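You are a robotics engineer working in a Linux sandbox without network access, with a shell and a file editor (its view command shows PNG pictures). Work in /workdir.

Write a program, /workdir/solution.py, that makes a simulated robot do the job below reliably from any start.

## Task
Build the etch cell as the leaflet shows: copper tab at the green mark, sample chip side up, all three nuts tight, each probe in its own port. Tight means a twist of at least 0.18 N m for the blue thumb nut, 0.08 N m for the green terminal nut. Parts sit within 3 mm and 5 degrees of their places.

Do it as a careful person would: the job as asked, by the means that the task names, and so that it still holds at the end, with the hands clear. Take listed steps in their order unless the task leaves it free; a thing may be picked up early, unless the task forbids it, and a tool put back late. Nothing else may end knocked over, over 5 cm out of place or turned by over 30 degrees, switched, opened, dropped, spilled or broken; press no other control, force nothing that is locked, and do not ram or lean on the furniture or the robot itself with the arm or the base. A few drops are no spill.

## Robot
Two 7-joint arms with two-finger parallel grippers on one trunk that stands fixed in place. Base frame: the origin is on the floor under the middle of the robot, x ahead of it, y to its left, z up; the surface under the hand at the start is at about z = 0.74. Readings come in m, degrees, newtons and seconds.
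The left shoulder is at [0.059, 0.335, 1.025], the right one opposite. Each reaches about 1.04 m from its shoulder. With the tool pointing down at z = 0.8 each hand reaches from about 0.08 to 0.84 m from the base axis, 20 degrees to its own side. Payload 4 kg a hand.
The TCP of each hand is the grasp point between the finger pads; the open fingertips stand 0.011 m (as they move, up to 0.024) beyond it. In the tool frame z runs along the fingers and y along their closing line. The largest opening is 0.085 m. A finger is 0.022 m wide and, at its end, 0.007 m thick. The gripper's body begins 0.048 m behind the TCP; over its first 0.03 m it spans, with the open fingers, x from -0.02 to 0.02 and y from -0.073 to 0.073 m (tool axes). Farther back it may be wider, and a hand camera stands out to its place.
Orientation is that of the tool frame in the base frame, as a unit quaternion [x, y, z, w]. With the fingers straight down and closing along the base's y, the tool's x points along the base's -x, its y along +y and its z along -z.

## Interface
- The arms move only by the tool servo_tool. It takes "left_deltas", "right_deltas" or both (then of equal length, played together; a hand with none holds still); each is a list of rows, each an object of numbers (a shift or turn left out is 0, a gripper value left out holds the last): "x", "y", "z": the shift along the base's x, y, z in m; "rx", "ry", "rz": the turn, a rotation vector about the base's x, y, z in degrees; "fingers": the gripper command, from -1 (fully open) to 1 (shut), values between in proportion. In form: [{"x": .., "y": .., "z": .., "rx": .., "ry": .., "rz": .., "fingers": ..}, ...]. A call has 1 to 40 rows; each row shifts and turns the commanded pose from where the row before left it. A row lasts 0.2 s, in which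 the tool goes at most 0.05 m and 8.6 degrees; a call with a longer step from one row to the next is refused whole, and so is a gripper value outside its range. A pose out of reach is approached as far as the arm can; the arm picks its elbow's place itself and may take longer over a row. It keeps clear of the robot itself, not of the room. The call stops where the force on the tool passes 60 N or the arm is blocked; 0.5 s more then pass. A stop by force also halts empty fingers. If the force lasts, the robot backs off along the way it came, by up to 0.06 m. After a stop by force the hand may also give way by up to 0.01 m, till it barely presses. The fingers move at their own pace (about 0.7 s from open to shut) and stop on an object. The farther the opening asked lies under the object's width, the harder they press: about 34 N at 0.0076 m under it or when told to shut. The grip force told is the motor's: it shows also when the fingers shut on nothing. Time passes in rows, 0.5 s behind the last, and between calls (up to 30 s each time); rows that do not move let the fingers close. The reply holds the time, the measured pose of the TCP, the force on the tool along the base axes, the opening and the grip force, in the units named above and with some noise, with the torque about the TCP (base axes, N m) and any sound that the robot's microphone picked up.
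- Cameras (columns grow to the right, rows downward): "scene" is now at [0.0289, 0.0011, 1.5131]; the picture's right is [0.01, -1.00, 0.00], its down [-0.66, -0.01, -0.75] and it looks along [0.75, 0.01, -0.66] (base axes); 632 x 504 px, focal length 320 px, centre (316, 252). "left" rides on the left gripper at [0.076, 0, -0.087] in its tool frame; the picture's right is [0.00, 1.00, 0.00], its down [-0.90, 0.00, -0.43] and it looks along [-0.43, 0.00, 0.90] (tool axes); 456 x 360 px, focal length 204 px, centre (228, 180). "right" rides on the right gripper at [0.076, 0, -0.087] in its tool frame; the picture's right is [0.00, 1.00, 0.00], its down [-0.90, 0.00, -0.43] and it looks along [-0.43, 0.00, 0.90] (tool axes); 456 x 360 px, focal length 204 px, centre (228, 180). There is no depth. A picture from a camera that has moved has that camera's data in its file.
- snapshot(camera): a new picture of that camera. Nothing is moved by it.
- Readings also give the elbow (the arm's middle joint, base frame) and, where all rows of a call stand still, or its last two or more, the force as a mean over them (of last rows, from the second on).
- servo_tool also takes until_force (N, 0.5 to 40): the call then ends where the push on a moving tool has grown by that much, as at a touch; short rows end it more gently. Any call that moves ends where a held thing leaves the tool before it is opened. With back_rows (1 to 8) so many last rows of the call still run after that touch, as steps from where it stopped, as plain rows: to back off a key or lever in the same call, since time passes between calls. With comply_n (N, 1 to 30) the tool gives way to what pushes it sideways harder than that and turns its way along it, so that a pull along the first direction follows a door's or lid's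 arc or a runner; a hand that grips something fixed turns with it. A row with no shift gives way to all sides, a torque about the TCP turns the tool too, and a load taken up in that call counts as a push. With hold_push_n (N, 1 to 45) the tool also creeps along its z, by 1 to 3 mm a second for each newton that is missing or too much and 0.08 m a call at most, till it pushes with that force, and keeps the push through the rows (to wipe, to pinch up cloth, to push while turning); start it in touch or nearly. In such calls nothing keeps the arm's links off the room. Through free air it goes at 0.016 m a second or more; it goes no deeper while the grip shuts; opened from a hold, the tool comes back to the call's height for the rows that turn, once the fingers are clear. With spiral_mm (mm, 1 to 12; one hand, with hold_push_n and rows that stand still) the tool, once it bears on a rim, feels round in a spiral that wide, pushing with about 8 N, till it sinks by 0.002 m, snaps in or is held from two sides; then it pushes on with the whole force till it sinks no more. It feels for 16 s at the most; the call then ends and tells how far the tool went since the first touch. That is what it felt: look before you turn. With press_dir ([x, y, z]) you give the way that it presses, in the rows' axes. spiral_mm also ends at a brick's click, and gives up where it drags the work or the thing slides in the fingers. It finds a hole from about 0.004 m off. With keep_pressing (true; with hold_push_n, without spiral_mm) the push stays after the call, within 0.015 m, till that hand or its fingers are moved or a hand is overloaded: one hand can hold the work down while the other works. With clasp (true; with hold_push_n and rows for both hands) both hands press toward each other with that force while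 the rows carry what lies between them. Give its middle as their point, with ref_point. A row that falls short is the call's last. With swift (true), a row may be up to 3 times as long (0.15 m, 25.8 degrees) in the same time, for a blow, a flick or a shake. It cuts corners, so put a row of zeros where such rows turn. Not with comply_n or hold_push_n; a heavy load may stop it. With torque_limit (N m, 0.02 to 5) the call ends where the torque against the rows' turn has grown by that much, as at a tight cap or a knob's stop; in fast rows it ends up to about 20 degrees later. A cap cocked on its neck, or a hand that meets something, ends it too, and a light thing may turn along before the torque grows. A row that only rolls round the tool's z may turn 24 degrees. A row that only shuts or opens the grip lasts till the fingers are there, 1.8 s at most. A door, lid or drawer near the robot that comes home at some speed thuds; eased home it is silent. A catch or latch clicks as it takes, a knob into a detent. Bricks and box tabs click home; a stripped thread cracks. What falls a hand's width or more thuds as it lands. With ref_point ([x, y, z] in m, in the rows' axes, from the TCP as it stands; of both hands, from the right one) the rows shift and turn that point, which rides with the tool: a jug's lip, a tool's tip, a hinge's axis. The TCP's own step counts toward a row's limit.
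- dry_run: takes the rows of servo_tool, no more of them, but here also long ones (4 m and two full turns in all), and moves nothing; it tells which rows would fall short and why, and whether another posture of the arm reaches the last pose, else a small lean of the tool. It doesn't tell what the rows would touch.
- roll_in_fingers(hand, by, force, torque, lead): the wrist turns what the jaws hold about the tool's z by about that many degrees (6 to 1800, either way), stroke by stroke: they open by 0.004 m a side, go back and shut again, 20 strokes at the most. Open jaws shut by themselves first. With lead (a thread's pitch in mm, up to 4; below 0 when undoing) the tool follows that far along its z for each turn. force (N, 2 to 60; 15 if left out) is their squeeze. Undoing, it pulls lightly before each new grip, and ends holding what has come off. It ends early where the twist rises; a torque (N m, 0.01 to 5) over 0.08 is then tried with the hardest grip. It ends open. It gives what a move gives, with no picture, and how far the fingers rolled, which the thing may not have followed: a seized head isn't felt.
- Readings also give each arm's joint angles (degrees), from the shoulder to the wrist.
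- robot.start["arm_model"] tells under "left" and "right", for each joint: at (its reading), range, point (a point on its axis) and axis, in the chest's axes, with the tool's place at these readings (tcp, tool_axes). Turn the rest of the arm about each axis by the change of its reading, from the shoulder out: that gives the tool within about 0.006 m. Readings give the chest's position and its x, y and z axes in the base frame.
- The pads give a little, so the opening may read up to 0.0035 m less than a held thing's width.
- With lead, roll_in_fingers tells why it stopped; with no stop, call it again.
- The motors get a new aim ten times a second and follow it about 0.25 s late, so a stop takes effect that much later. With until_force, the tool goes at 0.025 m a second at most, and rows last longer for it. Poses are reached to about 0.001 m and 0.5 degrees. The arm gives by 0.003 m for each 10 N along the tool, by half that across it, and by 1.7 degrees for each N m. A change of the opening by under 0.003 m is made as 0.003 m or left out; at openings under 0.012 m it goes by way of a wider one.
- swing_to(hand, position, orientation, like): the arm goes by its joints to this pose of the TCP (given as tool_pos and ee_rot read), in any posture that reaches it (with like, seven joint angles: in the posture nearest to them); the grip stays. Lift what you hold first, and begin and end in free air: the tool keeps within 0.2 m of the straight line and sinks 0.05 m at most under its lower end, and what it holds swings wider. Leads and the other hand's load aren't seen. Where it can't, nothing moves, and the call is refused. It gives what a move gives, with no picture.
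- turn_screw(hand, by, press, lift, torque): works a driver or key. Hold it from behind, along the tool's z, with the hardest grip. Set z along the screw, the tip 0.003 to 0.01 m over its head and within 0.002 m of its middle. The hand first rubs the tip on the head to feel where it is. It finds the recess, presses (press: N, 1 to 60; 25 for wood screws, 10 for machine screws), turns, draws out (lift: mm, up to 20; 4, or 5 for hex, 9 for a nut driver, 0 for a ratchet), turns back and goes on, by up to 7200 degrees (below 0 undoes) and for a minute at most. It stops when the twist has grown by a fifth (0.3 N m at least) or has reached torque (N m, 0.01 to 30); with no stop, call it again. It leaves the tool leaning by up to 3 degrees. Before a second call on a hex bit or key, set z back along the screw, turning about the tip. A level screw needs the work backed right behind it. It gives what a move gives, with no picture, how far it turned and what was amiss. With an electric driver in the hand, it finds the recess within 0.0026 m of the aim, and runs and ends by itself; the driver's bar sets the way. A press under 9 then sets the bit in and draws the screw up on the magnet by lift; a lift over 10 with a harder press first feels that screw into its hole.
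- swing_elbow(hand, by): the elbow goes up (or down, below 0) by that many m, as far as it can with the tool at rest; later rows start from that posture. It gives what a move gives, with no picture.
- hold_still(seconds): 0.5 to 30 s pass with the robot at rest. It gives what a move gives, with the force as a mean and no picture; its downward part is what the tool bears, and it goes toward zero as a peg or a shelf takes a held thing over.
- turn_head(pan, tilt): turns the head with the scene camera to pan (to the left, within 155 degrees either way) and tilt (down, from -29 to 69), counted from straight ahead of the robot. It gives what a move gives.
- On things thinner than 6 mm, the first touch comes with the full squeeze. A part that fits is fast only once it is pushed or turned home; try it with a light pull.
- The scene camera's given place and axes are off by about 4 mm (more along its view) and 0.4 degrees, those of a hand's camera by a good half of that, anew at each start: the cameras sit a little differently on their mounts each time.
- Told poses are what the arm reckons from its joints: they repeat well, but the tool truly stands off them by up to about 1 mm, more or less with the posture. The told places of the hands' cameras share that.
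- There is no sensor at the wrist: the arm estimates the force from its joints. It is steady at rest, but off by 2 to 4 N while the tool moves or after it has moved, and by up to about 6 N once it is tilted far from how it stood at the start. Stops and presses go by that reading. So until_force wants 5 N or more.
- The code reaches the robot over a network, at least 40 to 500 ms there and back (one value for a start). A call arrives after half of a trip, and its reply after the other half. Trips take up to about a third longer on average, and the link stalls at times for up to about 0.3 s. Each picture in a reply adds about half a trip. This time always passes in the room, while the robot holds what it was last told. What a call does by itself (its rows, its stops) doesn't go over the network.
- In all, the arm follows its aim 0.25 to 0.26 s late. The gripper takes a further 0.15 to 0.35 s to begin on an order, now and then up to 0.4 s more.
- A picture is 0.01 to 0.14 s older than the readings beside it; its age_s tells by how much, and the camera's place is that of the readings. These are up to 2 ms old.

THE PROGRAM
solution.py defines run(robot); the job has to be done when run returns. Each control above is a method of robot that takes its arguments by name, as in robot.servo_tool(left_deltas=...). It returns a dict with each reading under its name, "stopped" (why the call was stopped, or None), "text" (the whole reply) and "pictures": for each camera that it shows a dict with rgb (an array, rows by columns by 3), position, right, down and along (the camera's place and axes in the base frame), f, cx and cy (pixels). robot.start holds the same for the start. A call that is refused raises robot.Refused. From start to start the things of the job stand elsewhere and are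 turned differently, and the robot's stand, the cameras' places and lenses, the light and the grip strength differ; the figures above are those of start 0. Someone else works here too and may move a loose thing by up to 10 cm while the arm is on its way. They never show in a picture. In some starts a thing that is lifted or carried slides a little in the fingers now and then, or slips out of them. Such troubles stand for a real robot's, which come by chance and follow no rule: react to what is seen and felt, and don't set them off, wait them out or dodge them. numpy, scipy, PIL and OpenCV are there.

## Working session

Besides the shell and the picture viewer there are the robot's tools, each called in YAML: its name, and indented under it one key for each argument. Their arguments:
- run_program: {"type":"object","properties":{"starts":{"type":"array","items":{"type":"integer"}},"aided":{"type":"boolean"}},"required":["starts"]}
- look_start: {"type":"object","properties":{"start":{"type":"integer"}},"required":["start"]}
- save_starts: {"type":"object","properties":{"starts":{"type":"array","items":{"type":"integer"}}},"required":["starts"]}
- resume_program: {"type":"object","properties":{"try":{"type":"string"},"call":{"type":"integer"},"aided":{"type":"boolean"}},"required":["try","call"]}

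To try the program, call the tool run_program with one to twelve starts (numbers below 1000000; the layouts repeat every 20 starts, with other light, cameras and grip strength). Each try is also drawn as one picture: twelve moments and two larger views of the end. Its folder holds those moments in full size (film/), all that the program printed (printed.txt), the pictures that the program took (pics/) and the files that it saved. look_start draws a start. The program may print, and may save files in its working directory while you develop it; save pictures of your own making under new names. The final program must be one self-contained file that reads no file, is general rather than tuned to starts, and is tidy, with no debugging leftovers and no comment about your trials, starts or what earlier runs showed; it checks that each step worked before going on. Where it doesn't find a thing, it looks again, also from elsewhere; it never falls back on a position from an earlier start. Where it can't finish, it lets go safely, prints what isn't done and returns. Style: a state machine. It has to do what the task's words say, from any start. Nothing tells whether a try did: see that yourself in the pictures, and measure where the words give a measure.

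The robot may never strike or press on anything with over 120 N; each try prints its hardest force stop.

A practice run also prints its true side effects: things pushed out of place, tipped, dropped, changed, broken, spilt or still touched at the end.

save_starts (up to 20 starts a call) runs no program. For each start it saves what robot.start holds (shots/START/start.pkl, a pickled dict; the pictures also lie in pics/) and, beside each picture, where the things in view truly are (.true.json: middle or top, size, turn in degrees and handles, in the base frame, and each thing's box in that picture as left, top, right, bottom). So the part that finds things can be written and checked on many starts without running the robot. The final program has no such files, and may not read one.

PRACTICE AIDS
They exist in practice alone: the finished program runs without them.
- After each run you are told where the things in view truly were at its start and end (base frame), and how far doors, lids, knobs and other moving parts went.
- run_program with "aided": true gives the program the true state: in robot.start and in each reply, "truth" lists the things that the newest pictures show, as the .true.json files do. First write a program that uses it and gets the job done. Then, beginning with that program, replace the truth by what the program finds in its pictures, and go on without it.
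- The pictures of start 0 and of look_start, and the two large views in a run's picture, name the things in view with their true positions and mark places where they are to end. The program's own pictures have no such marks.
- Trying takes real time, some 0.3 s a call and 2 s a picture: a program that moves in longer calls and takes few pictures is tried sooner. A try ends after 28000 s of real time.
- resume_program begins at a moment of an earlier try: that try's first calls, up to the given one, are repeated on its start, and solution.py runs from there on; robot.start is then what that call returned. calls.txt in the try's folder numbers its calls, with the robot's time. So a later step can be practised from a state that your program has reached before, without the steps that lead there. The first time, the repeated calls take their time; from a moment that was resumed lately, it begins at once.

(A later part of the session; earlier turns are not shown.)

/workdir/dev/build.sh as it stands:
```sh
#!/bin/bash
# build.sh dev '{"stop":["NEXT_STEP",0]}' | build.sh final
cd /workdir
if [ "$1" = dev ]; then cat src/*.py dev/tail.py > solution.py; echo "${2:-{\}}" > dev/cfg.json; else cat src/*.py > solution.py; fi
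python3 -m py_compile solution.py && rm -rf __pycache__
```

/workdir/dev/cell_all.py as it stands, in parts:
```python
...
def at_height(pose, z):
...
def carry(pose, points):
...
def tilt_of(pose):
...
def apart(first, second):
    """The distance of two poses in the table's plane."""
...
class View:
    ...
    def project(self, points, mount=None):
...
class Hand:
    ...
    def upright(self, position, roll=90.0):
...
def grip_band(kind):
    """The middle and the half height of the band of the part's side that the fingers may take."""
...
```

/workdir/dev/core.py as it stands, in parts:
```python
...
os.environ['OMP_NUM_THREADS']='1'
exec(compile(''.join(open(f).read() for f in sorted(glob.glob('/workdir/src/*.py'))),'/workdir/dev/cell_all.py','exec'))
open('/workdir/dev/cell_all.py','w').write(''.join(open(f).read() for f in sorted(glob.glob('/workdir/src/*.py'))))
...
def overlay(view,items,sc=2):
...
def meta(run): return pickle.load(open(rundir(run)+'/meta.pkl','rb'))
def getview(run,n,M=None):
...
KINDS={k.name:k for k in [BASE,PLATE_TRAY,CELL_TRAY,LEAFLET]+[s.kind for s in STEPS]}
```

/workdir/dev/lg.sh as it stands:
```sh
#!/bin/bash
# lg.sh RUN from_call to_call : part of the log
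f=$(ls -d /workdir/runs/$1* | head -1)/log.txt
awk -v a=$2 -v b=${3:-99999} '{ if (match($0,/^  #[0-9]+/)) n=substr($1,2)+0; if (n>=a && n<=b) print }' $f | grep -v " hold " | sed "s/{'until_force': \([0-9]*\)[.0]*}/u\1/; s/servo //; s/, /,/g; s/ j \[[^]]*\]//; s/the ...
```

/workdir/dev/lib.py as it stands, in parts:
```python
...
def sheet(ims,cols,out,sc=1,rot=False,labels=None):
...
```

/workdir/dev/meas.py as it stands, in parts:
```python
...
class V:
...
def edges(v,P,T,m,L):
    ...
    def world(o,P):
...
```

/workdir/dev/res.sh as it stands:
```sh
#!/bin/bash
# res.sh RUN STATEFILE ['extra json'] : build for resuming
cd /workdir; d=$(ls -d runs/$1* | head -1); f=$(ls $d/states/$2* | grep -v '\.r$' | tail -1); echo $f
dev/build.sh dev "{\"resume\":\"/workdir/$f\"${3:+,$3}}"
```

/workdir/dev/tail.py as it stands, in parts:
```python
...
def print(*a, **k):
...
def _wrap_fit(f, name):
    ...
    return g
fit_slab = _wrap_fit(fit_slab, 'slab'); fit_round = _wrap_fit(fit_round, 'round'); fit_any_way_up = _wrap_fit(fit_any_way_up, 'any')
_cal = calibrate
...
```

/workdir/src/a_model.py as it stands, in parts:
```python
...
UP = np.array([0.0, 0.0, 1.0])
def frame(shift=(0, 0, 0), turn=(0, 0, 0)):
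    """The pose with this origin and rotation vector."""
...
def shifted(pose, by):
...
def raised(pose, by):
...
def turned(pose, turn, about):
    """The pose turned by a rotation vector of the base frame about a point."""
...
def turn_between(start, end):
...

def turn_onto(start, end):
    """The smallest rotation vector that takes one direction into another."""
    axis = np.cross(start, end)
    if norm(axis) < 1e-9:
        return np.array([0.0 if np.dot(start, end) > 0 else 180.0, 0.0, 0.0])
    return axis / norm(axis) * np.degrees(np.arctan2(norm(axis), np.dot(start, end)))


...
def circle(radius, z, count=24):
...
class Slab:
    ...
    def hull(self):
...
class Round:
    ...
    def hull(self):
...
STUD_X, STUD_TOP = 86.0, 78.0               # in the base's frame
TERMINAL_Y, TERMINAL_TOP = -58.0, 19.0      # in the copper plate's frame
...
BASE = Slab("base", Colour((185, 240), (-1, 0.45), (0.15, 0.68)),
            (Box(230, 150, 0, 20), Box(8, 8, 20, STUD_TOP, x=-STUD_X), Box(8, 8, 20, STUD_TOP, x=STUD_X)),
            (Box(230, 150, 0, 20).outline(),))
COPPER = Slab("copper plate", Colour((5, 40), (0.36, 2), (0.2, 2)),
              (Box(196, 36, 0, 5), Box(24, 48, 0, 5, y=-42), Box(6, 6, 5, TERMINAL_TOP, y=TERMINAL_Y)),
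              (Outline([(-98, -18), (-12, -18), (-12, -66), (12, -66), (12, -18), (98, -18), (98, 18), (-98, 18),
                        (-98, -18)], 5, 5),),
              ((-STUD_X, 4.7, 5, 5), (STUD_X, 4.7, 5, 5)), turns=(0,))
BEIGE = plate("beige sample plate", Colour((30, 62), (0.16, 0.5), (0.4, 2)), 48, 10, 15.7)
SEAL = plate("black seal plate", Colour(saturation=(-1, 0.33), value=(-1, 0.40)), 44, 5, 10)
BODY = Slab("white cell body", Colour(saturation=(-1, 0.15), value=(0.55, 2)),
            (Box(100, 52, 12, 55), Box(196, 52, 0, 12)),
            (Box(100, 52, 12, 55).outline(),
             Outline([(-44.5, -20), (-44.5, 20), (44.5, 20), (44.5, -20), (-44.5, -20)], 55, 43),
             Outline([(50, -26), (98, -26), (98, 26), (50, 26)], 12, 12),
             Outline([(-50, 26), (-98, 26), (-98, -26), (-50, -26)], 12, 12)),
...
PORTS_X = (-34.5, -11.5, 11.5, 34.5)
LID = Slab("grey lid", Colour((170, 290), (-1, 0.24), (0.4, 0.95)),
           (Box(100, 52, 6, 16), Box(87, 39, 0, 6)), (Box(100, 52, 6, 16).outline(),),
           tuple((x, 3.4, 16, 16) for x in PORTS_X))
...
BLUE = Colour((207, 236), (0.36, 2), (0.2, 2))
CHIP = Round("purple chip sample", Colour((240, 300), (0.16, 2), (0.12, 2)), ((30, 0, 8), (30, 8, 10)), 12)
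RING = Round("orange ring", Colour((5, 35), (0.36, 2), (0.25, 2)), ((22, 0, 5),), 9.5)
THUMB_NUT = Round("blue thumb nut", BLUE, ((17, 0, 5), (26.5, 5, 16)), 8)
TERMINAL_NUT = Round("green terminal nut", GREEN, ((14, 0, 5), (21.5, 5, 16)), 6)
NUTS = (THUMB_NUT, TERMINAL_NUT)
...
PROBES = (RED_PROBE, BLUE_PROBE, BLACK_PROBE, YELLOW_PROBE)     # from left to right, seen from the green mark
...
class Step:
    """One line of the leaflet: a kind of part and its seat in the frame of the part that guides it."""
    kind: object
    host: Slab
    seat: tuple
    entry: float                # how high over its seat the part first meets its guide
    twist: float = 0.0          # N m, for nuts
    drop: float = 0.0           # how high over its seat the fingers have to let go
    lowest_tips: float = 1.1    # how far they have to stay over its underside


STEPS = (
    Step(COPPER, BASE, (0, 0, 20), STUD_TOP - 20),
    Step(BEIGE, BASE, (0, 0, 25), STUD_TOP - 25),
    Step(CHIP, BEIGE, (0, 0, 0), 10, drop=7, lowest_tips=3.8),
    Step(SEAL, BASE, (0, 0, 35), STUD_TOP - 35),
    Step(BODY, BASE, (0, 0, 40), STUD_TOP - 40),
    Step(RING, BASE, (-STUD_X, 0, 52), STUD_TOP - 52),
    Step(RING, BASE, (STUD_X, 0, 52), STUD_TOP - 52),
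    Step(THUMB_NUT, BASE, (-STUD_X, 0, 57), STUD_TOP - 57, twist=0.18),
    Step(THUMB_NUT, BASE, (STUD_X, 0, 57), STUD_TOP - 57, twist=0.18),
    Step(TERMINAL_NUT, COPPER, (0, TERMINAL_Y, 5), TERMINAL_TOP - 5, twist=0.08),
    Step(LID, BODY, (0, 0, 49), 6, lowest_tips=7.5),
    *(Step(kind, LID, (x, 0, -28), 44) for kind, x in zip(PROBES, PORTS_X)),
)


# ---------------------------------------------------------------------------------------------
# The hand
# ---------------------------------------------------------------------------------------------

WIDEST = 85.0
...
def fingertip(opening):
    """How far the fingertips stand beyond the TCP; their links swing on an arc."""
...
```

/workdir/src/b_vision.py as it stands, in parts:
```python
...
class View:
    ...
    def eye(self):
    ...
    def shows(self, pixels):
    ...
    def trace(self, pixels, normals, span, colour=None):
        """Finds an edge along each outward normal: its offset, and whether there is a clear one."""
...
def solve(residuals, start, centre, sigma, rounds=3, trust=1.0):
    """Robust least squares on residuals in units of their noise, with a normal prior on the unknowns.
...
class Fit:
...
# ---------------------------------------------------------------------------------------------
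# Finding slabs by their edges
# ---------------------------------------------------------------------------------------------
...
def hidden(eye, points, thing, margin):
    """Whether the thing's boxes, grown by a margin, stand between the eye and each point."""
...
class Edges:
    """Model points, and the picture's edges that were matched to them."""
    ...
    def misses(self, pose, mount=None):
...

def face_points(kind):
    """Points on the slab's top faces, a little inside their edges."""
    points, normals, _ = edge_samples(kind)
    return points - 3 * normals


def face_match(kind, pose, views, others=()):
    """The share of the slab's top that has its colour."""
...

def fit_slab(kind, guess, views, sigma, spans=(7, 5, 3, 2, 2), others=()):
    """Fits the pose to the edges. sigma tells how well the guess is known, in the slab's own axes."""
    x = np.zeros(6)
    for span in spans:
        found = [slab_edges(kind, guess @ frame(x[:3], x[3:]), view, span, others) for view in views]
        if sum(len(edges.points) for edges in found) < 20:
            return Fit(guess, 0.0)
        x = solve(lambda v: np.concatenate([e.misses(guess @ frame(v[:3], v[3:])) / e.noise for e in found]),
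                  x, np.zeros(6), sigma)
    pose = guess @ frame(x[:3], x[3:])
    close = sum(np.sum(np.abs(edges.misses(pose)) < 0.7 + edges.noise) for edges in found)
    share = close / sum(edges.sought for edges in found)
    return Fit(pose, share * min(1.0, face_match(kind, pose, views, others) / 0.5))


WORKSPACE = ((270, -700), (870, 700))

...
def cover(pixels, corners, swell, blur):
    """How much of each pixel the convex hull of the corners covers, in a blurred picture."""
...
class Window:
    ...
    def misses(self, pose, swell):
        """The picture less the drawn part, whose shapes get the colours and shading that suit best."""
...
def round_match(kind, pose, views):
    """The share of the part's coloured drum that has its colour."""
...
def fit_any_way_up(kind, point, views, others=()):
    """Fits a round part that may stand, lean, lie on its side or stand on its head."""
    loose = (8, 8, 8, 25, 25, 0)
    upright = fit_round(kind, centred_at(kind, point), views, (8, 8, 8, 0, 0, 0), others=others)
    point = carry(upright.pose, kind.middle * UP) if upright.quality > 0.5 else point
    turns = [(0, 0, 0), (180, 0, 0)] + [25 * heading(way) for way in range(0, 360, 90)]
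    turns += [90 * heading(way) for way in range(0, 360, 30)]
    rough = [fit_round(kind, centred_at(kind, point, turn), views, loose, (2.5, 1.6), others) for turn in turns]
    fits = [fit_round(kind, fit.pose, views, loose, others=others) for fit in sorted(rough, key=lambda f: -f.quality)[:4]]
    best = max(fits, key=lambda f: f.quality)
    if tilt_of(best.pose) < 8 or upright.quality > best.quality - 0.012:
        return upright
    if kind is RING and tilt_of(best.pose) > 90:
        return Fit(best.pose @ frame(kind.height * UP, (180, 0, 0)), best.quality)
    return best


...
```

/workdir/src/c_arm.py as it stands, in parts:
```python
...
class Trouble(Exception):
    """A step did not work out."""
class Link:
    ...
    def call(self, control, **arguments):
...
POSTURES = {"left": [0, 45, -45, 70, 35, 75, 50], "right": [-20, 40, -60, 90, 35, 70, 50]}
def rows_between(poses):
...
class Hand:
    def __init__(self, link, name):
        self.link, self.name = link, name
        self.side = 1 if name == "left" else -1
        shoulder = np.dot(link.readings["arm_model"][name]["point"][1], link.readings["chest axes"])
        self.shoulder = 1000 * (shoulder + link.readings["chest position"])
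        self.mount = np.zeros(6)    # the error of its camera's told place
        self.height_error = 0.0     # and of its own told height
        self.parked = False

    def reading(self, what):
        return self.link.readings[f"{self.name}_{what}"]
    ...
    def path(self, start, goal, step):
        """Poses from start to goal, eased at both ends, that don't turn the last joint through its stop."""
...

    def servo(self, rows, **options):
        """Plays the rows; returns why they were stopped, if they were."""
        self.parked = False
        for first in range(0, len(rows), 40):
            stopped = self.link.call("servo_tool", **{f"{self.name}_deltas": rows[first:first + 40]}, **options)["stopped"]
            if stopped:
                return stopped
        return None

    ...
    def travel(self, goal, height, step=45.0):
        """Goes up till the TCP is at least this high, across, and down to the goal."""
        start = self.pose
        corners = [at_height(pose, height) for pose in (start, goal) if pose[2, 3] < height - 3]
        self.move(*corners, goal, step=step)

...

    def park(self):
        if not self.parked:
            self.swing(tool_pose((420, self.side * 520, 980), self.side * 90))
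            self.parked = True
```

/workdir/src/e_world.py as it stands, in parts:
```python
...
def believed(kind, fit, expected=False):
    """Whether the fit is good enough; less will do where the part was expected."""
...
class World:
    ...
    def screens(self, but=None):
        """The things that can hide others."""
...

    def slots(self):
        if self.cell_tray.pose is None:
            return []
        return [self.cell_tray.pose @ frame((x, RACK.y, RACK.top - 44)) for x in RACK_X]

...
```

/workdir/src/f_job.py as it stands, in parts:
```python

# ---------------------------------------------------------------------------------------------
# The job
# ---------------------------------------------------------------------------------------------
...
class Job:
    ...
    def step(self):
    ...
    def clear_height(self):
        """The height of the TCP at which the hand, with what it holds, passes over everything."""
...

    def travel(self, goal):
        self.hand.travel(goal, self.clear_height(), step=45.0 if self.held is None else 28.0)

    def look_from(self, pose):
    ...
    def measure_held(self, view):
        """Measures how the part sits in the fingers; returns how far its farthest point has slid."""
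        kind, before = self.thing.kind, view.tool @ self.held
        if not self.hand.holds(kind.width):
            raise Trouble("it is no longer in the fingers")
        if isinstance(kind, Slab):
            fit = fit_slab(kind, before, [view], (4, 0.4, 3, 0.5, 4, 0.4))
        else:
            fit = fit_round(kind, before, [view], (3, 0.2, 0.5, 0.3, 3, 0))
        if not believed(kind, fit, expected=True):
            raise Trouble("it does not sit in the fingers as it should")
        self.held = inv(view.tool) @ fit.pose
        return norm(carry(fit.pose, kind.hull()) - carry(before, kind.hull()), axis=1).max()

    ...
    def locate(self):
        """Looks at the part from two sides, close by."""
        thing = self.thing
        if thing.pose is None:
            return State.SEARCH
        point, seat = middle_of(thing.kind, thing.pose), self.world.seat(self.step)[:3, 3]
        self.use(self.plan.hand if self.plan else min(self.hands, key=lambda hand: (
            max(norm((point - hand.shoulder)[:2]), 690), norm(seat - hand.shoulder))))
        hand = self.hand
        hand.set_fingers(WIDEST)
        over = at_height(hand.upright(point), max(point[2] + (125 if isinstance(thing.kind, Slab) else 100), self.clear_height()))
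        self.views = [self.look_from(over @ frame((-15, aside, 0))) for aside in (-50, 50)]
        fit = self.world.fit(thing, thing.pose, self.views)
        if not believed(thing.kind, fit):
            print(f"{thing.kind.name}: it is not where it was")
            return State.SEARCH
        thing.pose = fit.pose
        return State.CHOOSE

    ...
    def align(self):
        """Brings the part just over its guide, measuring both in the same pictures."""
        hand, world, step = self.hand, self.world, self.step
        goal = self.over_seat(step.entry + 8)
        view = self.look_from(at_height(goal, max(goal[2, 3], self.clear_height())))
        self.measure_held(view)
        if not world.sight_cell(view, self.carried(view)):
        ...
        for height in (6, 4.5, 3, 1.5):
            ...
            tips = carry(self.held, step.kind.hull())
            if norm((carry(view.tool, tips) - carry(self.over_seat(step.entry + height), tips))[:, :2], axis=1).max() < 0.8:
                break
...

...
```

resume_program:
  try: "009_start2"
  call: 142

```text
start 2: the program ran to its end; ended at 474 s after 123 calls; force stops 0; side effects: w cell washer0 is still touched; picture: runs/010_start2/film.png
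truly, at the start (base frame, m): etch cell base middle [0.676, -0.035, 0.779], turned -85.0 degrees; copper contact plate middle [0.564, 0.269, 0.765], turned -90.0 degrees; beige sample plate middle [0.665, 0.269, 0.761], turned -90.0 degrees; purple chip sample middle [0.518, 0.189, 0.753], turned -90.0 degrees; black seal plate middle [0.743, 0.27, 0.758], turned -90.0 degrees; white cell body middle [0.685, -0.295, 0.775], turned -90.0 degrees; orange spacer ring middle [0.509, -0.259, 0.75], turned 151.0 degrees; orange spacer ring middle [0.611, -0.389, 0.75], turned 65.0 degrees; grey cell lid middle [0.595, -0.233, 0.756], turned -90.0 degrees; red counter electrode middle [0.762, -0.317, 0.787], turned -90.0 degrees; blue reference electrode middle [0.762, -0.229, 0.787], turned -90.0 degrees; black heat probe middle [0.762, -0.361, 0.787], turned -90.0 degrees; yellow gas tube middle [0.762, -0.273, 0.787], turned -90.0 degrees; blue thumb nut middle [0.535, -0.323, 0.756], turned 90.0 degrees; blue thumb nut middle [0.559, -0.39, 0.756], turned 135.0 degrees; green terminal nut middle [0.518, 0.349, 0.756], turned 90.0 degrees
truly, at the end (base frame, m): etch cell base middle [0.676, -0.035, 0.779], turned -85.0 degrees; copper contact plate middle [0.652, -0.038, 0.77], turned -85.0 degrees; beige sample plate middle [0.676, -0.034, 0.771], turned -85.0 degrees; purple chip sample middle [0.676, -0.034, 0.771], turned -55.0 degrees; black seal plate middle [0.676, -0.035, 0.778], turned -85.0 degrees; white cell body middle [0.676, -0.035, 0.809], turned -85.0 degrees; orange spacer ring middle [0.509, -0.259, 0.805], turned 151.0 degrees; orange spacer ring middle [0.611, -0.389, 0.75], turned 65.0 degrees; grey cell lid middle [0.595, -0.233, 0.756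], turned -90.0 degrees; blue thumb nut middle [0.535, -0.323, 0.756], turned 90.0 degrees; blue thumb nut middle [0.559, -0.39, 0.756], turned 135.0 degrees; green terminal nut middle [0.518, 0.349, 0.756], turned 90.0 degrees; probe parts board middle [0.64, -0.295, 0.767], turned -90.0 degrees; plate parts board middle [0.633, 0.269, 0.748], turned -90.0 degrees; etch cell leaflet middle [0.911, -0.046, 0.873], turned -87.0 degrees
orange ring: it does not sit in the fingers as it should
steps done 5 calls 265 real 264
```

```bash
cd /workdir; dev/lg.sh 010 142 300 165 | grep -v "n1  pos"
```

```text
  #143 t285 l n20  pos [674.8,-34.2,869.2] F [-1.3,1.1,-1.1] open 30.0 gf 22 
    round purple chip sample [145] q0.79 [676.4 -34.8 841.7 y124.8 t1.6] d(-0.09 0.15 -0.19 | 0.0 1.3 -0.0)
    slab base [145] q1.00 [675.8 -35.1 739.8 y-85.0 t0.0] d(-0.15 0.25 -0.16 | 0.0 0.0 -0.0)
  #146 t291 l n16 u7 pos [675.7,-33.7,808.3] F [-0.2,0.3,1.4] open 30.0 gf 21 
    round purple chip sample [148] q0.84 [677.5 -36.2 781.6 y125.1 t0.9] d(-2.36 -0.11 0.55 | -0.0 -1.2 0.0)
    slab base [148] q0.95 [675.9 -35.1 740.0 y-85.0 t0.0] d(0.03 0.09 0.21 | 0.0 0.0 0.0)
    slab beige sample plate [148] q1.00 [675.7 -35.0 765.0 y95.1 t0.0] d(-0.41 0.49 0.00 | 0.0 0.0 0.1)
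  #149 t295 l n1 u7 pos [673.3,-32.4,806.2] F [0.2,0.2,-1.0] open 30.0 gf 22 
    round purple chip sample [151] q0.78 [675.7 -35.6 780.1 y125.1 t2.0] d(-0.47 -0.09 0.59 | -0.0 -1.7 0.0)
    slab base [151] q0.95 [675.6 -35.1 739.9 y-85.0 t0.0] d(-0.06 -0.28 -0.19 | 0.0 0.0 -0.0)
    slab beige sample plate [151] q1.00 [675.5 -35.0 764.9 y95.0 t0.0] d(-0.03 -0.02 0.00 | 0.0 0.0 0.0)
  #152 t298 l n2 u7 pos [673.1,-30.9,804.2] F [0.9,1.3,0.0] open 30.0 gf 21 
    round purple chip sample [154] q0.74 [676.6 -35.6 778.8 y124.6 t0.7] d(-0.91 -0.06 0.83 | -0.0 0.3 0.0)
    slab base [154] q0.94 [675.8 -35.0 739.9 y-85.0 t0.0] d(-0.08 0.25 0.03 | 0.0 0.0 0.0)
    slab beige sample plate [154] q1.00 [675.7 -34.9 764.9 y95.1 t0.0] d(-0.01 -0.03 0.00 | 0.0 0.0 0.0)
  #155 t301 l n1 u7 pos [672.2,-30.8,802.6] F [1.2,0.8,1.4] open 30.0 gf 21 
    round purple chip sample [157] q0.74 [675.9 -35.4 778.3 y125.1 t0.6] d(-0.37 -0.06 0.71 | -0.0 0.3 -0.0)
    slab base [157] q0.94 [675.8 -35.1 739.8 y-85.0 t0.0] d(0.17 0.00 -0.08 | 0.0 0.0 0.0)
    slab beige sample plate [157] q1.00 [675.8 -35.1 764.8 y95.1 t0.0] d(-0.02 0.01 0.00 | 0.0 0.0 0.0)
== INSERT purple chip sample call 157 real 25
  #158 t305 l n6 u7 pos [673.0,-31.4,799.7] F [-0.7,0.9,7.7] open 30.0 gf 22 
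    round purple chip sample [160] q0.85 [675.9 -35.3 775.7 y125.1 t2.3] d(1.16 0.08 0.38 | -0.0 -2.6 -0.0)
  #161 t309 l n5 u7 pos [672.8,-30.6,800.0] F [-1.7,1.8,12.6] open 30.0 gf 22 
  #163 t313 l n4 u7 pos [671.7,-29.4,803.6] F [-0.1,-0.5,-1.2] open 40.8 gf 0 
== CHECK purple chip sample call 163 real 55
  #164 t314 l n4  pos [671.4,-29.5,868.0] F [-0.9,0.2,-2.0] open 40.8 gf 0 
    slab base [167] q1.00 [676.0 -35.1 739.9 y-84.9 t0.0] d(-0.00 0.16 0.09 | 0.0 0.0 0.0)
    round purple chip sample [167] q0.91 [676.0 -34.9 767.3 y125.1 t1.0] d(0.13 -0.19 2.41 | 0.1 1.0 -0.0)
PRINT purple chip sample: in place
== NEXT_STEP black seal plate call 167 real 59
== LOCATE black seal plate call 167 real 59
  #169 t323 l n13  pos [765.2,282.1,882.0] F [-0.3,0.4,-0.6] open 85.2 gf 0 
  #172 t326 l n4  pos [693.8,288.4,883.4] F [0.3,1.8,-1.9] open 85.2 gf 0 
    slab black seal plate [171,174] q0.99 [742.4 269.1 756.1 y90.0 t0.3] d(0.07 -0.10 0.06 | -0.3 -0.1 -0.2)
== CHOOSE black seal plate call 174 real 69
  #175 dry every row is in reach
== PICK black seal plate call 175 real 70
    plan left seat grip (-12.90 0.00 -23.04 | 0.0 2.5 0.0) take [742.4 282.0 779.0 y90.0 t2.5] leave [674.9 -22.3 797.9 y95.1 t2.5]
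  #177 t333 l n6  pos [741.8,282.8,809.0] F [-0.3,0.1,0.5] open 54.4 gf 0 
    slab black seal plate [179] q0.97 [742.4 269.0 756.0 y90.0 t0.0] d(-0.10 0.05 0.00 | 0.0 0.0 0.0)
  #180 t337 l n7 u7 pos [742.9,281.4,782.9] F [-0.1,1.8,1.0] open 54.4 gf 0 
  #181 t339 l n4 u7 pos [742.1,282.5,777.9] F [1.1,0.1,-0.3] open 54.4 gf 0 
  #183 t343 l n7  pos [742.2,281.7,833.2] F [0.4,1.3,-3.3] open 44.0 gf 22 
    slab black seal plate [185] q0.97 [742.3 268.6 811.0 y90.1 t0.5] d(0.24 -0.22 0.35 | -0.4 0.3 0.2)
== ALIGN black seal plate call 185 real 89
  #186 t350 l n21  pos [674.6,-22.1,869.5] F [0.0,1.9,-1.6] open 44.0 gf 22 
    slab black seal plate [188] q0.96 [675.8 -35.0 847.0 y95.2 t0.4] d(-0.03 0.15 -0.66 | 0.2 -0.5 -0.1)
    slab base [188] q0.95 [675.8 -35.6 739.8 y-85.0 t0.0] d(0.41 -0.23 -0.09 | 0.0 0.0 -0.0)
  #189 t354 l n6 u7 pos [674.5,-22.2,845.5] F [-1.9,0.0,-1.1] open 44.0 gf 22 
    slab black seal plate [191] q0.96 [675.8 -35.5 823.5 y95.2 t0.3] d(0.01 0.02 0.17 | 0.0 0.0 0.0)
    slab base [191] q0.93 [675.8 -34.8 739.8 y-85.0 t0.0] d(-0.71 0.04 -0.05 | 0.0 0.0 -0.0)
== INSERT black seal plate call 191 real 108
  #192 t359 l n11 u7 pos [674.4,-21.2,832.8] F [-0.7,1.1,-0.7] open 44.0 gf 22 
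    slab black seal plate [194] q0.94 [675.5 -34.3 810.5 y94.7 t0.3] d(0.11 -0.00 -0.21 | -0.0 0.1 -0.0)
  #195 t364 l n11 u9 pos [674.6,-22.0,799.1] F [-0.1,-0.1,-0.5] open 44.0 gf 22 
  #196 t366 l n2 u7 pos [674.7,-22.1,798.7] F [0.2,0.2,0.2] open 44.0 gf 22 
  #198 t369 l n4 u7 pos [674.5,-22.1,810.4] F [-0.5,2.1,-2.4] open 54.4 gf 0 
== CHECK black seal plate call 198 real 131
  #199 t371 l n3  pos [674.6,-21.9,869.6] F [-1.3,1.0,-1.9] open 54.4 gf 0 
    slab base [202] q0.99 [675.6 -35.3 740.0 y-85.0 t0.0] d(0.47 -0.19 0.26 | 0.0 0.0 -0.0)
    slab black seal plate [202] q0.94 [675.8 -35.4 776.3 y95.0 t0.2] d(-0.06 -0.16 1.29 | 0.2 0.1 -0.0)
PRINT black seal plate: in place
== NEXT_STEP white cell body call 202 real 136
== LOCATE white cell body call 202 real 136
  #203 t379 swing l n0  pos [420.0,520.0,980.5] F [0.6,0.4,0.3] open 85.2 gf 0 
  #205 t383 r n12  pos [636.8,-313.9,901.0] F [-1.3,-1.4,2.9] open 85.2 gf 0 
  #208 t387 r n5  pos [736.1,-307.2,901.6] F [-0.8,1.4,0.1] open 85.2 gf 0 
    slab white cell body [207,210] q1.00 [685.9 -295.3 748.5 y89.9 t0.2] d(0.21 -0.16 0.55 | -0.2 0.1 0.1)
== CHOOSE white cell body call 210 real 151
  #211 dry every row is in reach
== PICK white cell body call 211 real 151
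    plan right seat grip (-0.00 -0.00 -55.12 | -0.0 -0.0 -180.0) take [685.8 -295.2 803.1 y-90.1 t0.0] leave [675.6 -35.3 835.1 y-85.0 t0.0]
  #213 t393 r n6  pos [685.7,-295.2,835.5] F [0.9,0.8,3.1] open 62.0 gf 0 
    slab white cell body [215] q0.94 [685.5 -295.2 748.0 y89.9 t0.0] d(0.03 0.31 0.00 | 0.0 0.0 -0.1)
  #216 t397 r n7 u7 pos [685.8,-296.1,808.2] F [-0.6,-1.2,3.5] open 62.0 gf 0 
  #217 t399 r n4 u7 pos [686.3,-295.1,803.7] F [-0.3,-1.1,2.5] open 62.0 gf 0 
  #219 t403 r n7  pos [686.4,-295.3,858.7] F [0.4,-0.2,-4.0] open 52.0 gf 22 
    slab white cell body [221] q0.91 [686.6 -295.2 802.3 y90.0 t0.1] d(0.16 -0.10 0.04 | -0.1 -0.1 -0.1)
== ALIGN white cell body call 221 real 170
  #222 t410 r n19  pos [675.1,-34.6,895.9] F [0.0,0.0,-4.0] open 52.0 gf 22 
    slab white cell body [224] q0.91 [675.4 -35.1 840.6 y94.8 t0.3] d(-0.03 -0.04 0.10 | -0.1 0.1 0.0)
    slab base [224] q1.00 [676.8 -35.9 739.4 y-85.0 t0.0] d(0.62 1.10 -0.62 | 0.0 0.0 0.0)
  #225 t414 r n5 u7 pos [677.1,-35.9,878.9] F [-0.5,1.4,-2.7] open 52.0 gf 22 
    slab white cell body [227] q0.91 [677.2 -35.5 823.3 y94.8 t0.3] d(0.05 0.02 0.01 | 0.0 -0.0 -0.0)
    slab base [227] q0.98 [676.9 -35.9 739.2 y-85.0 t0.0] d(0.03 0.15 -0.23 | 0.0 0.0 0.0)
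  #228 t417 r n1 u7 pos [676.1,-35.6,877.1] F [-0.4,0.6,-3.1] open 52.0 gf 22 
    slab white cell body [230] q0.91 [676.4 -35.8 821.9 y94.7 t0.5] d(0.04 0.01 -0.01 | 0.0 0.2 -0.0)
    slab base [230] q0.99 [677.1 -35.7 739.2 y-85.0 t0.0] d(-0.19 0.16 0.04 | 0.0 0.0 0.0)
  #231 t420 r n1 u7 pos [677.5,-35.8,875.4] F [-1.3,-0.1,-3.1] open 52.0 gf 21 
    slab white cell body [233] q0.92 [677.6 -35.8 820.0 y95.3 t0.3] d(-0.04 -0.04 0.00 | -0.0 -0.2 0.0)
    slab base [233] q0.99 [677.1 -35.6 739.4 y-85.0 t0.0] d(-0.08 0.01 0.18 | 0.0 0.0 -0.0)
  #234 t423 r n1 u7 pos [676.5,-35.7,874.2] F [-0.6,-1.2,-3.0] open 52.0 gf 22 
    slab white cell body [236] q0.92 [676.7 -35.9 818.7 y94.8 t0.2] d(0.00 0.03 0.02 | 0.0 -0.0 -0.0)
    slab base [236] q0.96 [676.9 -35.6 739.1 y-84.9 t0.0] d(-0.01 -0.17 -0.27 | 0.0 0.0 0.0)
== INSERT white cell body call 236 real 194
  #237 t428 r n8 u7 pos [677.4,-35.5,865.7] F [-0.4,-0.1,-2.4] open 52.0 gf 21 
    slab white cell body [239] q0.88 [677.5 -35.6 810.5 y94.8 t0.4] d(0.03 0.01 -0.03 | 0.0 0.2 -0.0)
  #240 t432 r n10 u9 pos [676.5,-35.8,837.9] F [1.1,-0.2,-1.6] open 52.0 gf 22 
  #241 t434 r n4 u7 pos [676.6,-35.5,837.0] F [0.0,-0.4,3.8] open 52.0 gf 22 
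  #243 t438 r n4 u7 pos [676.5,-35.9,847.1] F [-0.6,0.4,-0.4] open 62.8 gf 0 
== CHECK white cell body call 243 real 223
  #244 t439 r n3  pos [675.8,-35.1,880.9] F [1.5,0.4,0.6] open 62.8 gf 0 
    slab base [247] q0.99 [676.7 -35.7 739.6 y-85.0 t0.0] d(0.12 -0.20 0.45 | 0.0 0.0 -0.0)
    slab white cell body [247] q0.94 [676.5 -35.6 781.3 y95.4 t0.2] d(0.18 0.19 1.74 | -0.1 0.2 0.2)
PRINT white cell body: in place
== NEXT_STEP orange ring call 247 real 228
== LOCATE orange ring call 247 real 228
  #249 t447 r n12  pos [463.4,-282.8,880.2] F [-0.8,1.5,0.8] open 85.2 gf 0 
  #252 t451 r n5  pos [560.7,-265.3,879.1] F [-1.1,0.3,1.4] open 85.2 gf 0 
    any orange ring [254,251] q0.88 [509.2 -258.9 749.1 y0.0 t0.0] d(-0.27 0.37 1.06 | 0.0 0.0 0.0)
== CHOOSE orange ring call 254 real 239
  #255 dry every row is in reach
== PICK orange ring call 255 real 242
    plan right seat grip (4.00 0.00 -25.61 | 0.0 5.0 0.0) take [513.2 -258.9 773.6 y180.0 t5.0] leave [669.9 53.9 817.2 y-100.0 t5.0]
  #257 t462 r n25  pos [512.5,-258.9,806.2] F [1.4,0.8,1.7] open 32.0 gf 0 
    round orange ring [259] q0.90 [509.5 -259.3 748.0 y180.0 t0.0] d(-0.24 0.39 0.00 | 0.0 0.0 0.0)
  #260 t467 r n7 u7 pos [513.7,-259.0,779.0] F [-0.2,-0.9,1.9] open 32.0 gf 0 
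  #261 t468 r n4 u7 pos [513.3,-259.0,774.1] F [1.0,-1.2,2.2] open 32.0 gf 0 
  #263 t472 r n7  pos [513.5,-258.8,829.3] F [1.4,-0.3,0.9] open 22.0 gf 22 
    round orange ring [265] q0.52 [510.2 -258.9 802.3 y179.9 t2.0] d(-0.72 0.10 -0.05 | -0.0 1.9 -0.0)
PRINT orange ring: it does not sit in the fingers as it should
== RECOVER orange ring call 265 real 264
```

```bash
cd /workdir/dev; cat > zoom.py <<'E'
# zoom.py RUN cols half scale n[n]... : crops round the fingertips (rotated 180); suffix n = no overlay
from core import *
run=int(sys.argv[1]); M=meta(run); ims=[]; half=int(sys.argv[3]); sc=float(sys.argv[4])
for a in sys.argv[5:]:
    n=int(a.rstrip('n')); v=getview(run,n,M); last={}
    for name,k,ns,G,P,q in M['fits']:
        if n in ns and (q>.3 or k not in last): last[k]=P
    v.rgb=np.float32(v.raw)
    im=overlay(v,[] if 'n' in a else [(KINDS[k],P) for k,P in last.items()],sc)
    c=v.project(carry(v.tool,[(0,0,float(os.environ.get('Z',28)))]))[0]
    x,y=(int((t)*sc) for t in c); h=int(half*sc)
    ims.append(im[y-h:y+h,x-h:x+h])
sheet(ims,int(sys.argv[2]),'/workdir/pics/a.png',1,True,sys.argv[5:])
E
python3 zoom.py 10 4 42 3 145 148 151 154 157 160 265 265n
```

```text
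(no output)
```

View /workdir/pics/a.png

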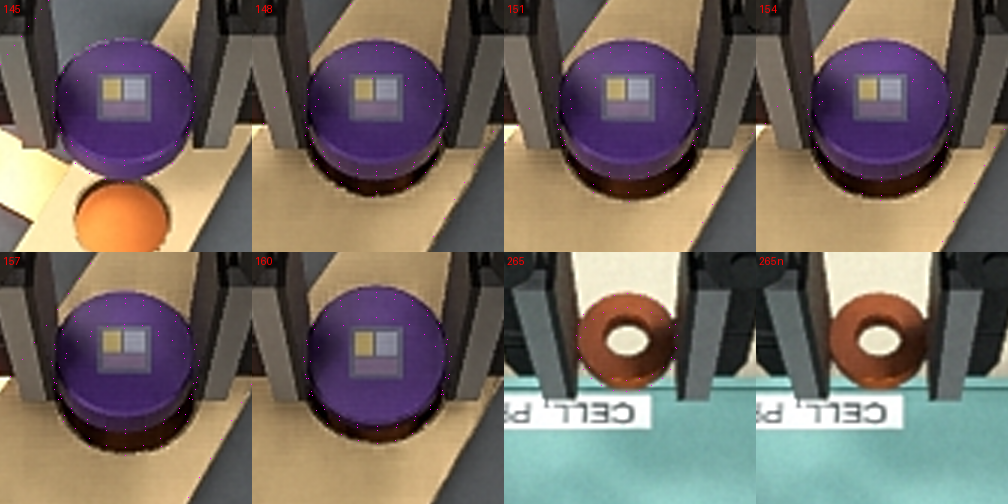

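```bash
cd /workdir && python3 - <<'E'
p='src/b_vision.py'; s=open(p).read()
s=s.replace("# Finding slabs by their edges","# Fitting parts to the edges in the pictures")
s=s.replace('''def face_points(kind):''','''def round_edges(kind, pose, view, span, others=()):
    """The silhouette of a round part: the outer arcs of its drums' rims."""
    rims = [np.vstack([circle(diameter / 2, z, 2 * int(diameter)) for z in ends]) for diameter, *ends in kind.drums]
    shapes = [np.float32(view.project(carry(pose, rim))) for rim in rims]
    parts = []
    for (diameter, _, _), rim, shape in zip(kind.drums, rims, shapes):
        corners = cv2.convexHull(shape, returnPoints=False)[:, 0]
        local, pixels = rim[corners], shape[corners]
        tangents = np.roll(pixels, -1, axis=0) - np.roll(pixels, 1, axis=0)
        across = tangents[:, ::-1] * (1, -1) / np.maximum(norm(tangents, axis=1, keepdims=True), 1e-6)
        seen = view.shows(pixels) & view.shows(pixels + 2 * across)
        for other in shapes:
            if other is not shape:
                seen &= cover(pixels, other, 1.5, 0.1) < 0.5
        for other in others:
            seen &= ~hidden(view.eye, carry(pose, local), other, -0.5)
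        offset, clear = view.trace(pixels, across, span, kind.colour if diameter == kind.width else None)
        parts.append((local, pixels + offset[:, None] * across, across, seen, seen & clear))
    local, pixels, across, seen, use = map(np.concatenate, zip(*parts))
    return Edges(view, local[use], pixels[use], across[use], np.full(use.sum(), 0.3 + 0.12 * span), int(seen.sum()))


def face_points(kind):''')
old=s[s.index("def fit_slab("):s.index("WORKSPACE = ")]
new='''def fit_edges(kind, guess, views, sigma, spans=(7, 5, 3, 2, 2), others=(), axes=None):
    """Fits the pose to the edges. sigma tells how well the guess is known, in the given axes or the part's own."""
    axes = guess if axes is None else axes
    slab = isinstance(kind, Slab)

    def pose_at(v):
        return axes @ frame(v[:3], v[3:]) @ inv(axes) @ guess

    x = np.zeros(6)
    for span in spans:
        found = [(slab_edges if slab else round_edges)(kind, pose_at(x), view, span, others) for view in views]
        if sum(len(edges.points) for edges in found) < (20 if slab else 8):
            return Fit(guess, 0.0)
        x = solve(lambda v: np.concatenate([e.misses(pose_at(v)) / e.noise for e in found]),
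                  x, np.zeros(6), sigma, trust=1.0 if slab else 0.3)
    pose = pose_at(x)
    close = sum(np.sum(np.abs(edges.misses(pose)) < 0.7 + edges.noise) for edges in found)
    share = close / sum(edges.sought for edges in found)
    colour = face_match(kind, pose, views, others) / 0.5 if slab else round_match(kind, pose, views) / 0.4
    return Fit(pose, share * min(1.0, colour))


'''
s=s.replace(old,new)
open(p,'w').write(s)
import glob
for p in glob.glob('src/*.py')+['dev/tail.py']:
    s=open(p).read(); s=s.replace('fit_slab','fit_edges'); open(p,'w').write(s)
p='dev/tail.py'; s=open(p).read(); s=s.replace("_wrap_fit(fit_edges, 'slab')","_wrap_fit(fit_edges, 'edge')"); open(p,'w').write(s)
p='src/a_model.py'; s=open(p).read()
s=s.replace("((30, 0, 8), (30, 8, 10)), 12)","((30, 0, 10),), 12)")
open(p,'w').write(s)
E
cd dev; cat > t10.py <<'E'
from core import *
M=meta(10)
def d(a,b):
    x=inv(a)@b; return np.r_[x[:3,3],turn_between(np.eye(4),x)]
for kind,ns in ((CHIP,(145,148,151,154,157,160)),(RING,(265,))):
    G=[f for f in M['fits'] if f[2]==[ns[0]] and f[1]==kind.name][0][3]
    held=inv(getview(10,ns[0],M).tool)@G
    for n in ns:
        v=getview(10,n,M); g=v.tool@held; ax=v.tool@frame((0,0,20))
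        for sig in ((1,.3,.4,.3,1.5,0),(3,.3,3,.3,10,0)):
            f=fit_edges(kind,g,[v],sig,axes=ax)
            px=norm(v.project(carry(f.pose,kind.hull()))-v.project(carry(g,kind.hull())),axis=1).max()
            print(n,'q%.2f'%f.quality,d(g,f.pose),'px %.1f'%px,end=' | ')
        print()
E
python3 t10.py
```

```text
145 q0.93 [ 0.1   0.01 -0.34  0.    1.05 -0.  ] px 0.4 | 145 q0.95 [ 0.48 -0.03 -1.73 -0.01  5.43  0.  ] px 2.0 | 
148 q1.00 [-0.08  0.01 -0.41  0.    1.84 -0.  ] px 0.8 | 148 q0.98 [ 0.06  0.02 -0.99  0.    5.36 -0.  ] px 1.9 | 
151 q1.00 [-0.07 -0.01 -0.41  0.    1.87 -0.  ] px 0.8 | 151 q1.00 [-0.03 -0.   -0.85  0.    5.65 -0.  ] px 2.0 | 
154 q1.00 [-0.06  0.   -0.39  0.    1.82 -0.  ] px 0.8 | 154 q1.00 [-0.08  0.01 -0.74  0.    5.68 -0.  ] px 2.0 | 
157 q1.00 [-0.04 -0.   -0.4   0.    1.79 -0.  ] px 0.8 | 157 q1.00 [ 0.03 -0.   -0.87 -0.    5.15 -0.  ] px 1.8 | 
160 q0.93 [ 1.26 -0.07 -0.38 -0.    1.52  0.  ] px 2.3 | 160 q1.00 [ 1.98 -0.01 -1.64  0.01  6.07 -0.  ] px 4.6 | 
265 q0.85 [-0.44  0.02 -0.12  0.    0.44 -0.  ] px 0.7 | 265 q0.85 [ 0.28  0.03 -1.17  0.    1.22 -0.  ] px 0.8 | 
```

```bash
cd /workdir && python3 - <<'E'
p='src/a_model.py'; s=open(p).read()
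old=s[s.index("    entry: float                # how high"):s.index("# ---------------------------------------------------------------------------------------------\n# The hand")]
new='''    entry: float                # how high over its seat the part first meets its guide
    play: float                 # how well it has to be lined up with it
    twist: float = 0.0          # N m, for nuts
    drop: float = 0.0           # how high over its seat the fingers have to let go
    lowest_tips: float = 1.1    # how far they have to stay over its underside


def on_studs(kind, x, z, **more):
    return Step(kind, BASE, (x, 0, z), STUD_TOP - z, 0.7 if kind in NUTS else 1.1, **more)


STEPS = (
    on_studs(COPPER, 0, 21),
    on_studs(BEIGE, 0, 26),
    Step(CHIP, BEIGE, (0, 0, 0), 10, 0.5, drop=7, lowest_tips=3.8),
    on_studs(SEAL, 0, 36),
    on_studs(BODY, 0, 41),
    *(on_studs(RING, x, 53) for x in (-STUD_X, STUD_X)),
    *(on_studs(THUMB_NUT, x, 58, twist=0.18) for x in (-STUD_X, STUD_X)),
    Step(TERMINAL_NUT, COPPER, (0, TERMINAL_Y, 5), TERMINAL_TOP - 5, 0.7, twist=0.08),
    Step(LID, BODY, (0, 0, 49), 6, 0.6, lowest_tips=7.5),
    *(Step(kind, LID, (x, 0, -28), 44, 0.5) for kind, x in zip(PROBES, PORTS_X)),
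)


'''
s=s.replace(old,new); open(p,'w').write(s)

p='src/c_arm.py'; s=open(p).read()
s=s.replace('''        self.parked = False

    def reading''','''        self.aim = None             # where it was last sent
        self.parked = False

    def reading''')
old=s[s.index("    def servo(self"):s.index("    def travel(self")]
new='''    def origin(self):
        """Where the next move counts from. The arm settles with some scatter, so a small error is only partly made up for."""
        pose = self.pose
        if self.aim is None or norm((self.aim - pose)[:3, 3]) > 2.5:
            return pose
        return between(pose, self.aim, 0.6)

    def follow(self, route, **options):
        """Goes through these poses, a row for each; returns why it was stopped, if it was."""
        rows, self.aim, self.parked = rows_between(route), None, False
        for first in range(0, len(rows), 40):
            stopped = self.link.call("servo_tool", **{f"{self.name}_deltas": rows[first:first + 40]}, **options)["stopped"]
            if stopped:
                return stopped
        self.aim = route[-1]
        return None

    def move(self, *goals, step=45.0):
        """Goes through free air by way of these poses."""
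        route = [self.origin()]
        for goal in goals:
            route += self.path(route[-1], goal, step)
        stopped = self.follow(route)
        if stopped or norm(self.pose[:3, 3] - route[-1][:3, 3]) > 5:
            raise Trouble(f"the {self.name} hand did not get where it was sent: {stopped or 'it fell short'}")

'''
s=s.replace(old,new)
old=s[s.index("        start = self.pose\n        way, turn"):s.index("    def park(self)")]
new='''        start = self.origin()
        count = int(max(norm((goal - start)[:3, 3]) / step, norm(turn_between(start, goal)) / 2)) + 1
        return not self.follow([between(start, goal, share) for share in np.linspace(0, 1, count + 1)], until_force=force)

    def set_fingers(self, opening):
        row = {"fingers": float(np.clip(1 - 2 * opening / WIDEST, -1, 1))}
        self.link.call("servo_tool", **{f"{self.name}_deltas": [row]})

    def swing(self, pose):
        """Goes to the pose by the joints, into the arm's usual posture."""
        self.aim = None
        self.link.call("swing_to", hand=self.name, position=(pose[:3, 3] / 1000).tolist(),
                       orientation=Rotation.from_matrix(pose[:3, :3]).as_quat().tolist(), like=POSTURES[self.name])

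'''
s=s.replace(old,new); open(p,'w').write(s)

p='src/a_model.py'; s=open(p).read()
s=s.replace('''def turn_onto(start, end):''','''def between(start, end, share):
    """The pose that lies this share of the way from start to end."""
    return shifted(turned(start, share * turn_between(start, end), start[:3, 3]), share * (end - start)[:3, 3])


def turn_onto(start, end):''')
open(p,'w').write(s)

p='src/f_job.py'; s=open(p).read()
old=s[s.index("        if isinstance(kind, Slab):\n            fit = fit_edges(kind, before"):s.index("        if not believed(kind, fit, expected=True):\n            raise Trouble(\"it does not sit")]
new='''        pads = view.tool @ frame((fingertip(kind.width) - grip_band(kind)[1]) * UP)
        fit = fit_edges(kind, before, [view], (4, 0.4, 3, 0.5, 4, 0.4) if isinstance(kind, Slab) else
                        (3, 0.2, 0, 0, 3 * (kind in PROBES), 0), axes=pads)
        if isinstance(kind, Round) and norm((fit.pose - before)[:3, 3]) > 1.5:
            # One picture hardly tells a round part's depth, so that is only left free once it has slid.
            fit = fit_edges(kind, before, [view], (3, 0.2, 2, 0, 4, 0), axes=pads)
'''
s=s.replace(old,new)
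s=s.replace("axis=1).max() < 0.8:","axis=1).max() < step.play:")
open(p,'w').write(s)
E
cat > dev/p1.py <<'E'
for h in job.hands: h.aim=None
for t in job.world.parts:
    if t.seated: t.pose=raised(t.pose,1)
E
dev/res.sh 010 247_NEXT '"patch":"/workdir/dev/p1.py"'; grep -n "" runs/010_start2/calls.txt | sed -n '1,3p;246,249p'
```

```text
runs/010_start2/states/247_NEXT_STEP
1:1 3.1 s swing_to
2:2 6.2 s swing_to
3:3 7.3 s servo_tool
246:246 442.1 s hold_still
247:247 442.5 s snapshot
248:248 443.7 s servo_tool
249:249 447.0 s servo_tool
```

resume_program:
  try: "010_start2"
  call: 247

```text
start 2: the program ran to its end; ended at 467 s after 15 calls; force stops 0; side effects: w cell washer0 is still touched; picture: runs/011_start2/film.png
truly, at the start (base frame, m): etch cell base middle [0.676, -0.035, 0.779], turned -85.0 degrees; copper contact plate middle [0.564, 0.269, 0.765], turned -90.0 degrees; beige sample plate middle [0.665, 0.269, 0.761], turned -90.0 degrees; purple chip sample middle [0.518, 0.189, 0.753], turned -90.0 degrees; black seal plate middle [0.743, 0.27, 0.758], turned -90.0 degrees; white cell body middle [0.685, -0.295, 0.775], turned -90.0 degrees; orange spacer ring middle [0.509, -0.259, 0.75], turned 151.0 degrees; orange spacer ring middle [0.611, -0.389, 0.75], turned 65.0 degrees; grey cell lid middle [0.595, -0.233, 0.756], turned -90.0 degrees; red counter electrode middle [0.762, -0.317, 0.787], turned -90.0 degrees; blue reference electrode middle [0.762, -0.229, 0.787], turned -90.0 degrees; black heat probe middle [0.762, -0.361, 0.787], turned -90.0 degrees; yellow gas tube middle [0.762, -0.273, 0.787], turned -90.0 degrees; blue thumb nut middle [0.535, -0.323, 0.756], turned 90.0 degrees; blue thumb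 nut middle [0.559, -0.39, 0.756], turned 135.0 degrees; green terminal nut middle [0.518, 0.349, 0.756], turned 90.0 degrees
truly, at the end (base frame, m): etch cell base middle [0.676, -0.035, 0.779], turned -85.0 degrees; copper contact plate middle [0.652, -0.038, 0.77], turned -85.0 degrees; beige sample plate middle [0.676, -0.034, 0.771], turned -85.0 degrees; purple chip sample middle [0.676, -0.034, 0.771], turned -55.0 degrees; black seal plate middle [0.676, -0.035, 0.778], turned -85.0 degrees; white cell body middle [0.676, -0.035, 0.809], turned -85.0 degrees; orange spacer ring middle [0.501, -0.259, 0.75], turned 158.0 degrees; grey cell lid middle [0.591, -0.233, 0.756], turned -90.0 degrees; blue thumb nut middle [0.532, -0.323, 0.756], turned 90.0 degrees; blue thumb nut middle [0.556, -0.39, 0.756], turned 135.0 degrees; green terminal nut middle [0.518, 0.349, 0.756], turned 90.0 degrees; probe parts board middle [0.636, -0.295, 0.767], turned -90.0 degrees; plate parts board middle [0.633, 0.269, 0.748], turned -90.0 degrees; etch cell leaflet middle [0.911, -0.046, 0.873], turned -87.0 degrees
orange ring: the fingers did not get hold of it
steps done 5 calls 262 real 24
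```

```bash
cd /workdir && dev/lg.sh 011 247 300 165; cd dev; python3 show.py 11 1 1.5 259
```

```text
  #248 t444 r n1  pos [676.1,-35.8,881.6] F [1.1,0.0,0.3] open 85.2 gf 0 
  #249 t447 r n12  pos [462.4,-282.0,881.1] F [-0.3,1.2,0.8] open 85.2 gf 0 
  #252 t451 r n5  pos [561.6,-265.6,880.5] F [-1.8,0.0,1.2] open 85.2 gf 0 
    any orange ring [254,251] q0.88 [509.0 -258.4 750.2 y-0.1 t8.4] d(-0.49 0.87 2.19 | 0.1 8.4 -0.2)
== CHOOSE orange ring call 254 real 9
  #255 dry every row is in reach
== PICK orange ring call 255 real 11
    plan right spot grip (-0.00 0.00 -24.74 | 0.0 0.0 0.0) take [512.6 -258.4 774.7 y-90.2 t8.4] leave [490.0 0.0 764.7 y-70.0 t0.0]
  #256 t456 r n1  pos [561.5,-265.5,880.3] F [-1.4,0.8,1.1] open 32.0 gf 0 
  #257 t459 r n9  pos [512.4,-258.4,806.8] F [1.9,0.5,1.0] open 32.0 gf 0 
    round orange ring [259] q0.82 [509.1 -258.2 750.2 y-90.2 t8.4] d(-0.20 0.05 0.00 | -0.0 -0.0 0.0)
  #260 t463 r n7 u7 pos [512.7,-258.0,780.3] F [1.8,0.4,1.3] open 32.0 gf 0 
  #261 t465 r n4 u7 pos [513.0,-258.2,774.5] F [0.9,-0.2,3.1] open 32.0 gf 0 
  #262 t467 r n1  pos [514.9,-258.2,776.6] F [3.2,-0.5,3.0] open 0.0 gf 12 
== RECOVER orange ring call 262 real 24
```

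View /workdir/pics/a.png

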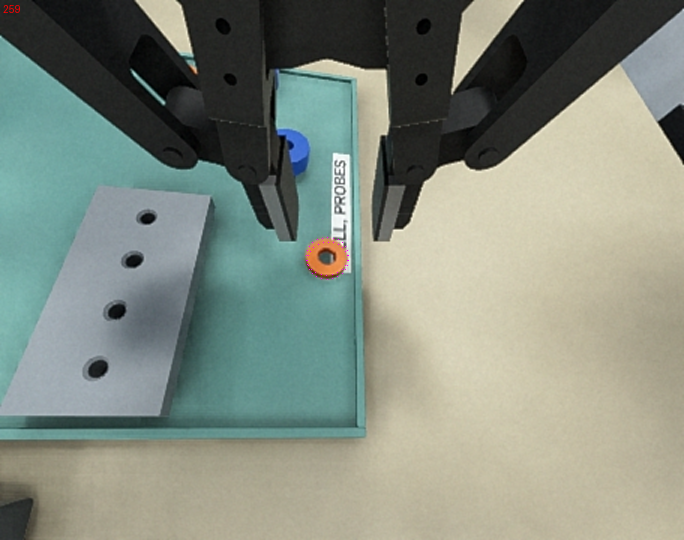

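```bash
cd /workdir && python3 - <<'E'
p='src/b_vision.py'; s=open(p).read()
s=s.replace("if tilt_of(best.pose) < 8 or upright.quality > best.quality - 0.012:","if tilt_of(best.pose) < 15 or upright.quality > best.quality - 0.012:")
s=s.replace('''    if kind is RING and tilt_of(best.pose) > 90:
        return Fit(best.pose @ frame(kind.height * UP, (180, 0, 0)), best.quality)
    return best
''','''    return best
''')
s=s.replace('''    best = max(fits, key=lambda f: f.quality)
''','''    best = max(fits, key=lambda f: f.quality)
    if kind is RING and tilt_of(best.pose) > 90:
        best.pose = best.pose @ frame(kind.height * UP, (180, 0, 0))
''')
open(p,'w').write(s)
p='src/f_job.py'; s=open(p).read()
old=s[s.index("        over = at_height(hand.upright(point)"):s.index("        fit = self.world.fit(thing, thing.pose, self.views)")]
new='''        over = point + max(125 if isinstance(thing.kind, Slab) else 100, self.clear_height() - point[2]) * UP
        rolls = np.array((170, 80)) + 25 * (self.troubles % 3 - 1)
        self.views = [self.look_from(hand.upright(over, roll) @ frame((10, 0, 0))) for roll in rolls]
        self.world.sight_trays(self.views)
'''
s=s.replace(old,new)
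open(p,'w').write(s)
p='src/e_world.py'; s=open(p).read()
s=s.replace('''    def slots(self):''','''    def sight_trays(self, views):
        """Measures anew the trays that the views show."""
        for tray in (self.plate_tray, self.cell_tray):
            if tray.pose is not None and apart(tray.pose, views[0].tool) < 250:
                fit = fit_edges(tray.kind, tray.pose, views, (5, 5, 0, 0, 0, 2), others=self.screens(but=tray))
                if believed(tray.kind, fit):
                    tray.pose = fit.pose

    def slots(self):''')
open(p,'w').write(s)
E
dev/res.sh 010 247_NEXT '"patch":"/workdir/dev/p1.py"'
```

```text
runs/010_start2/states/247_NEXT_STEP
```

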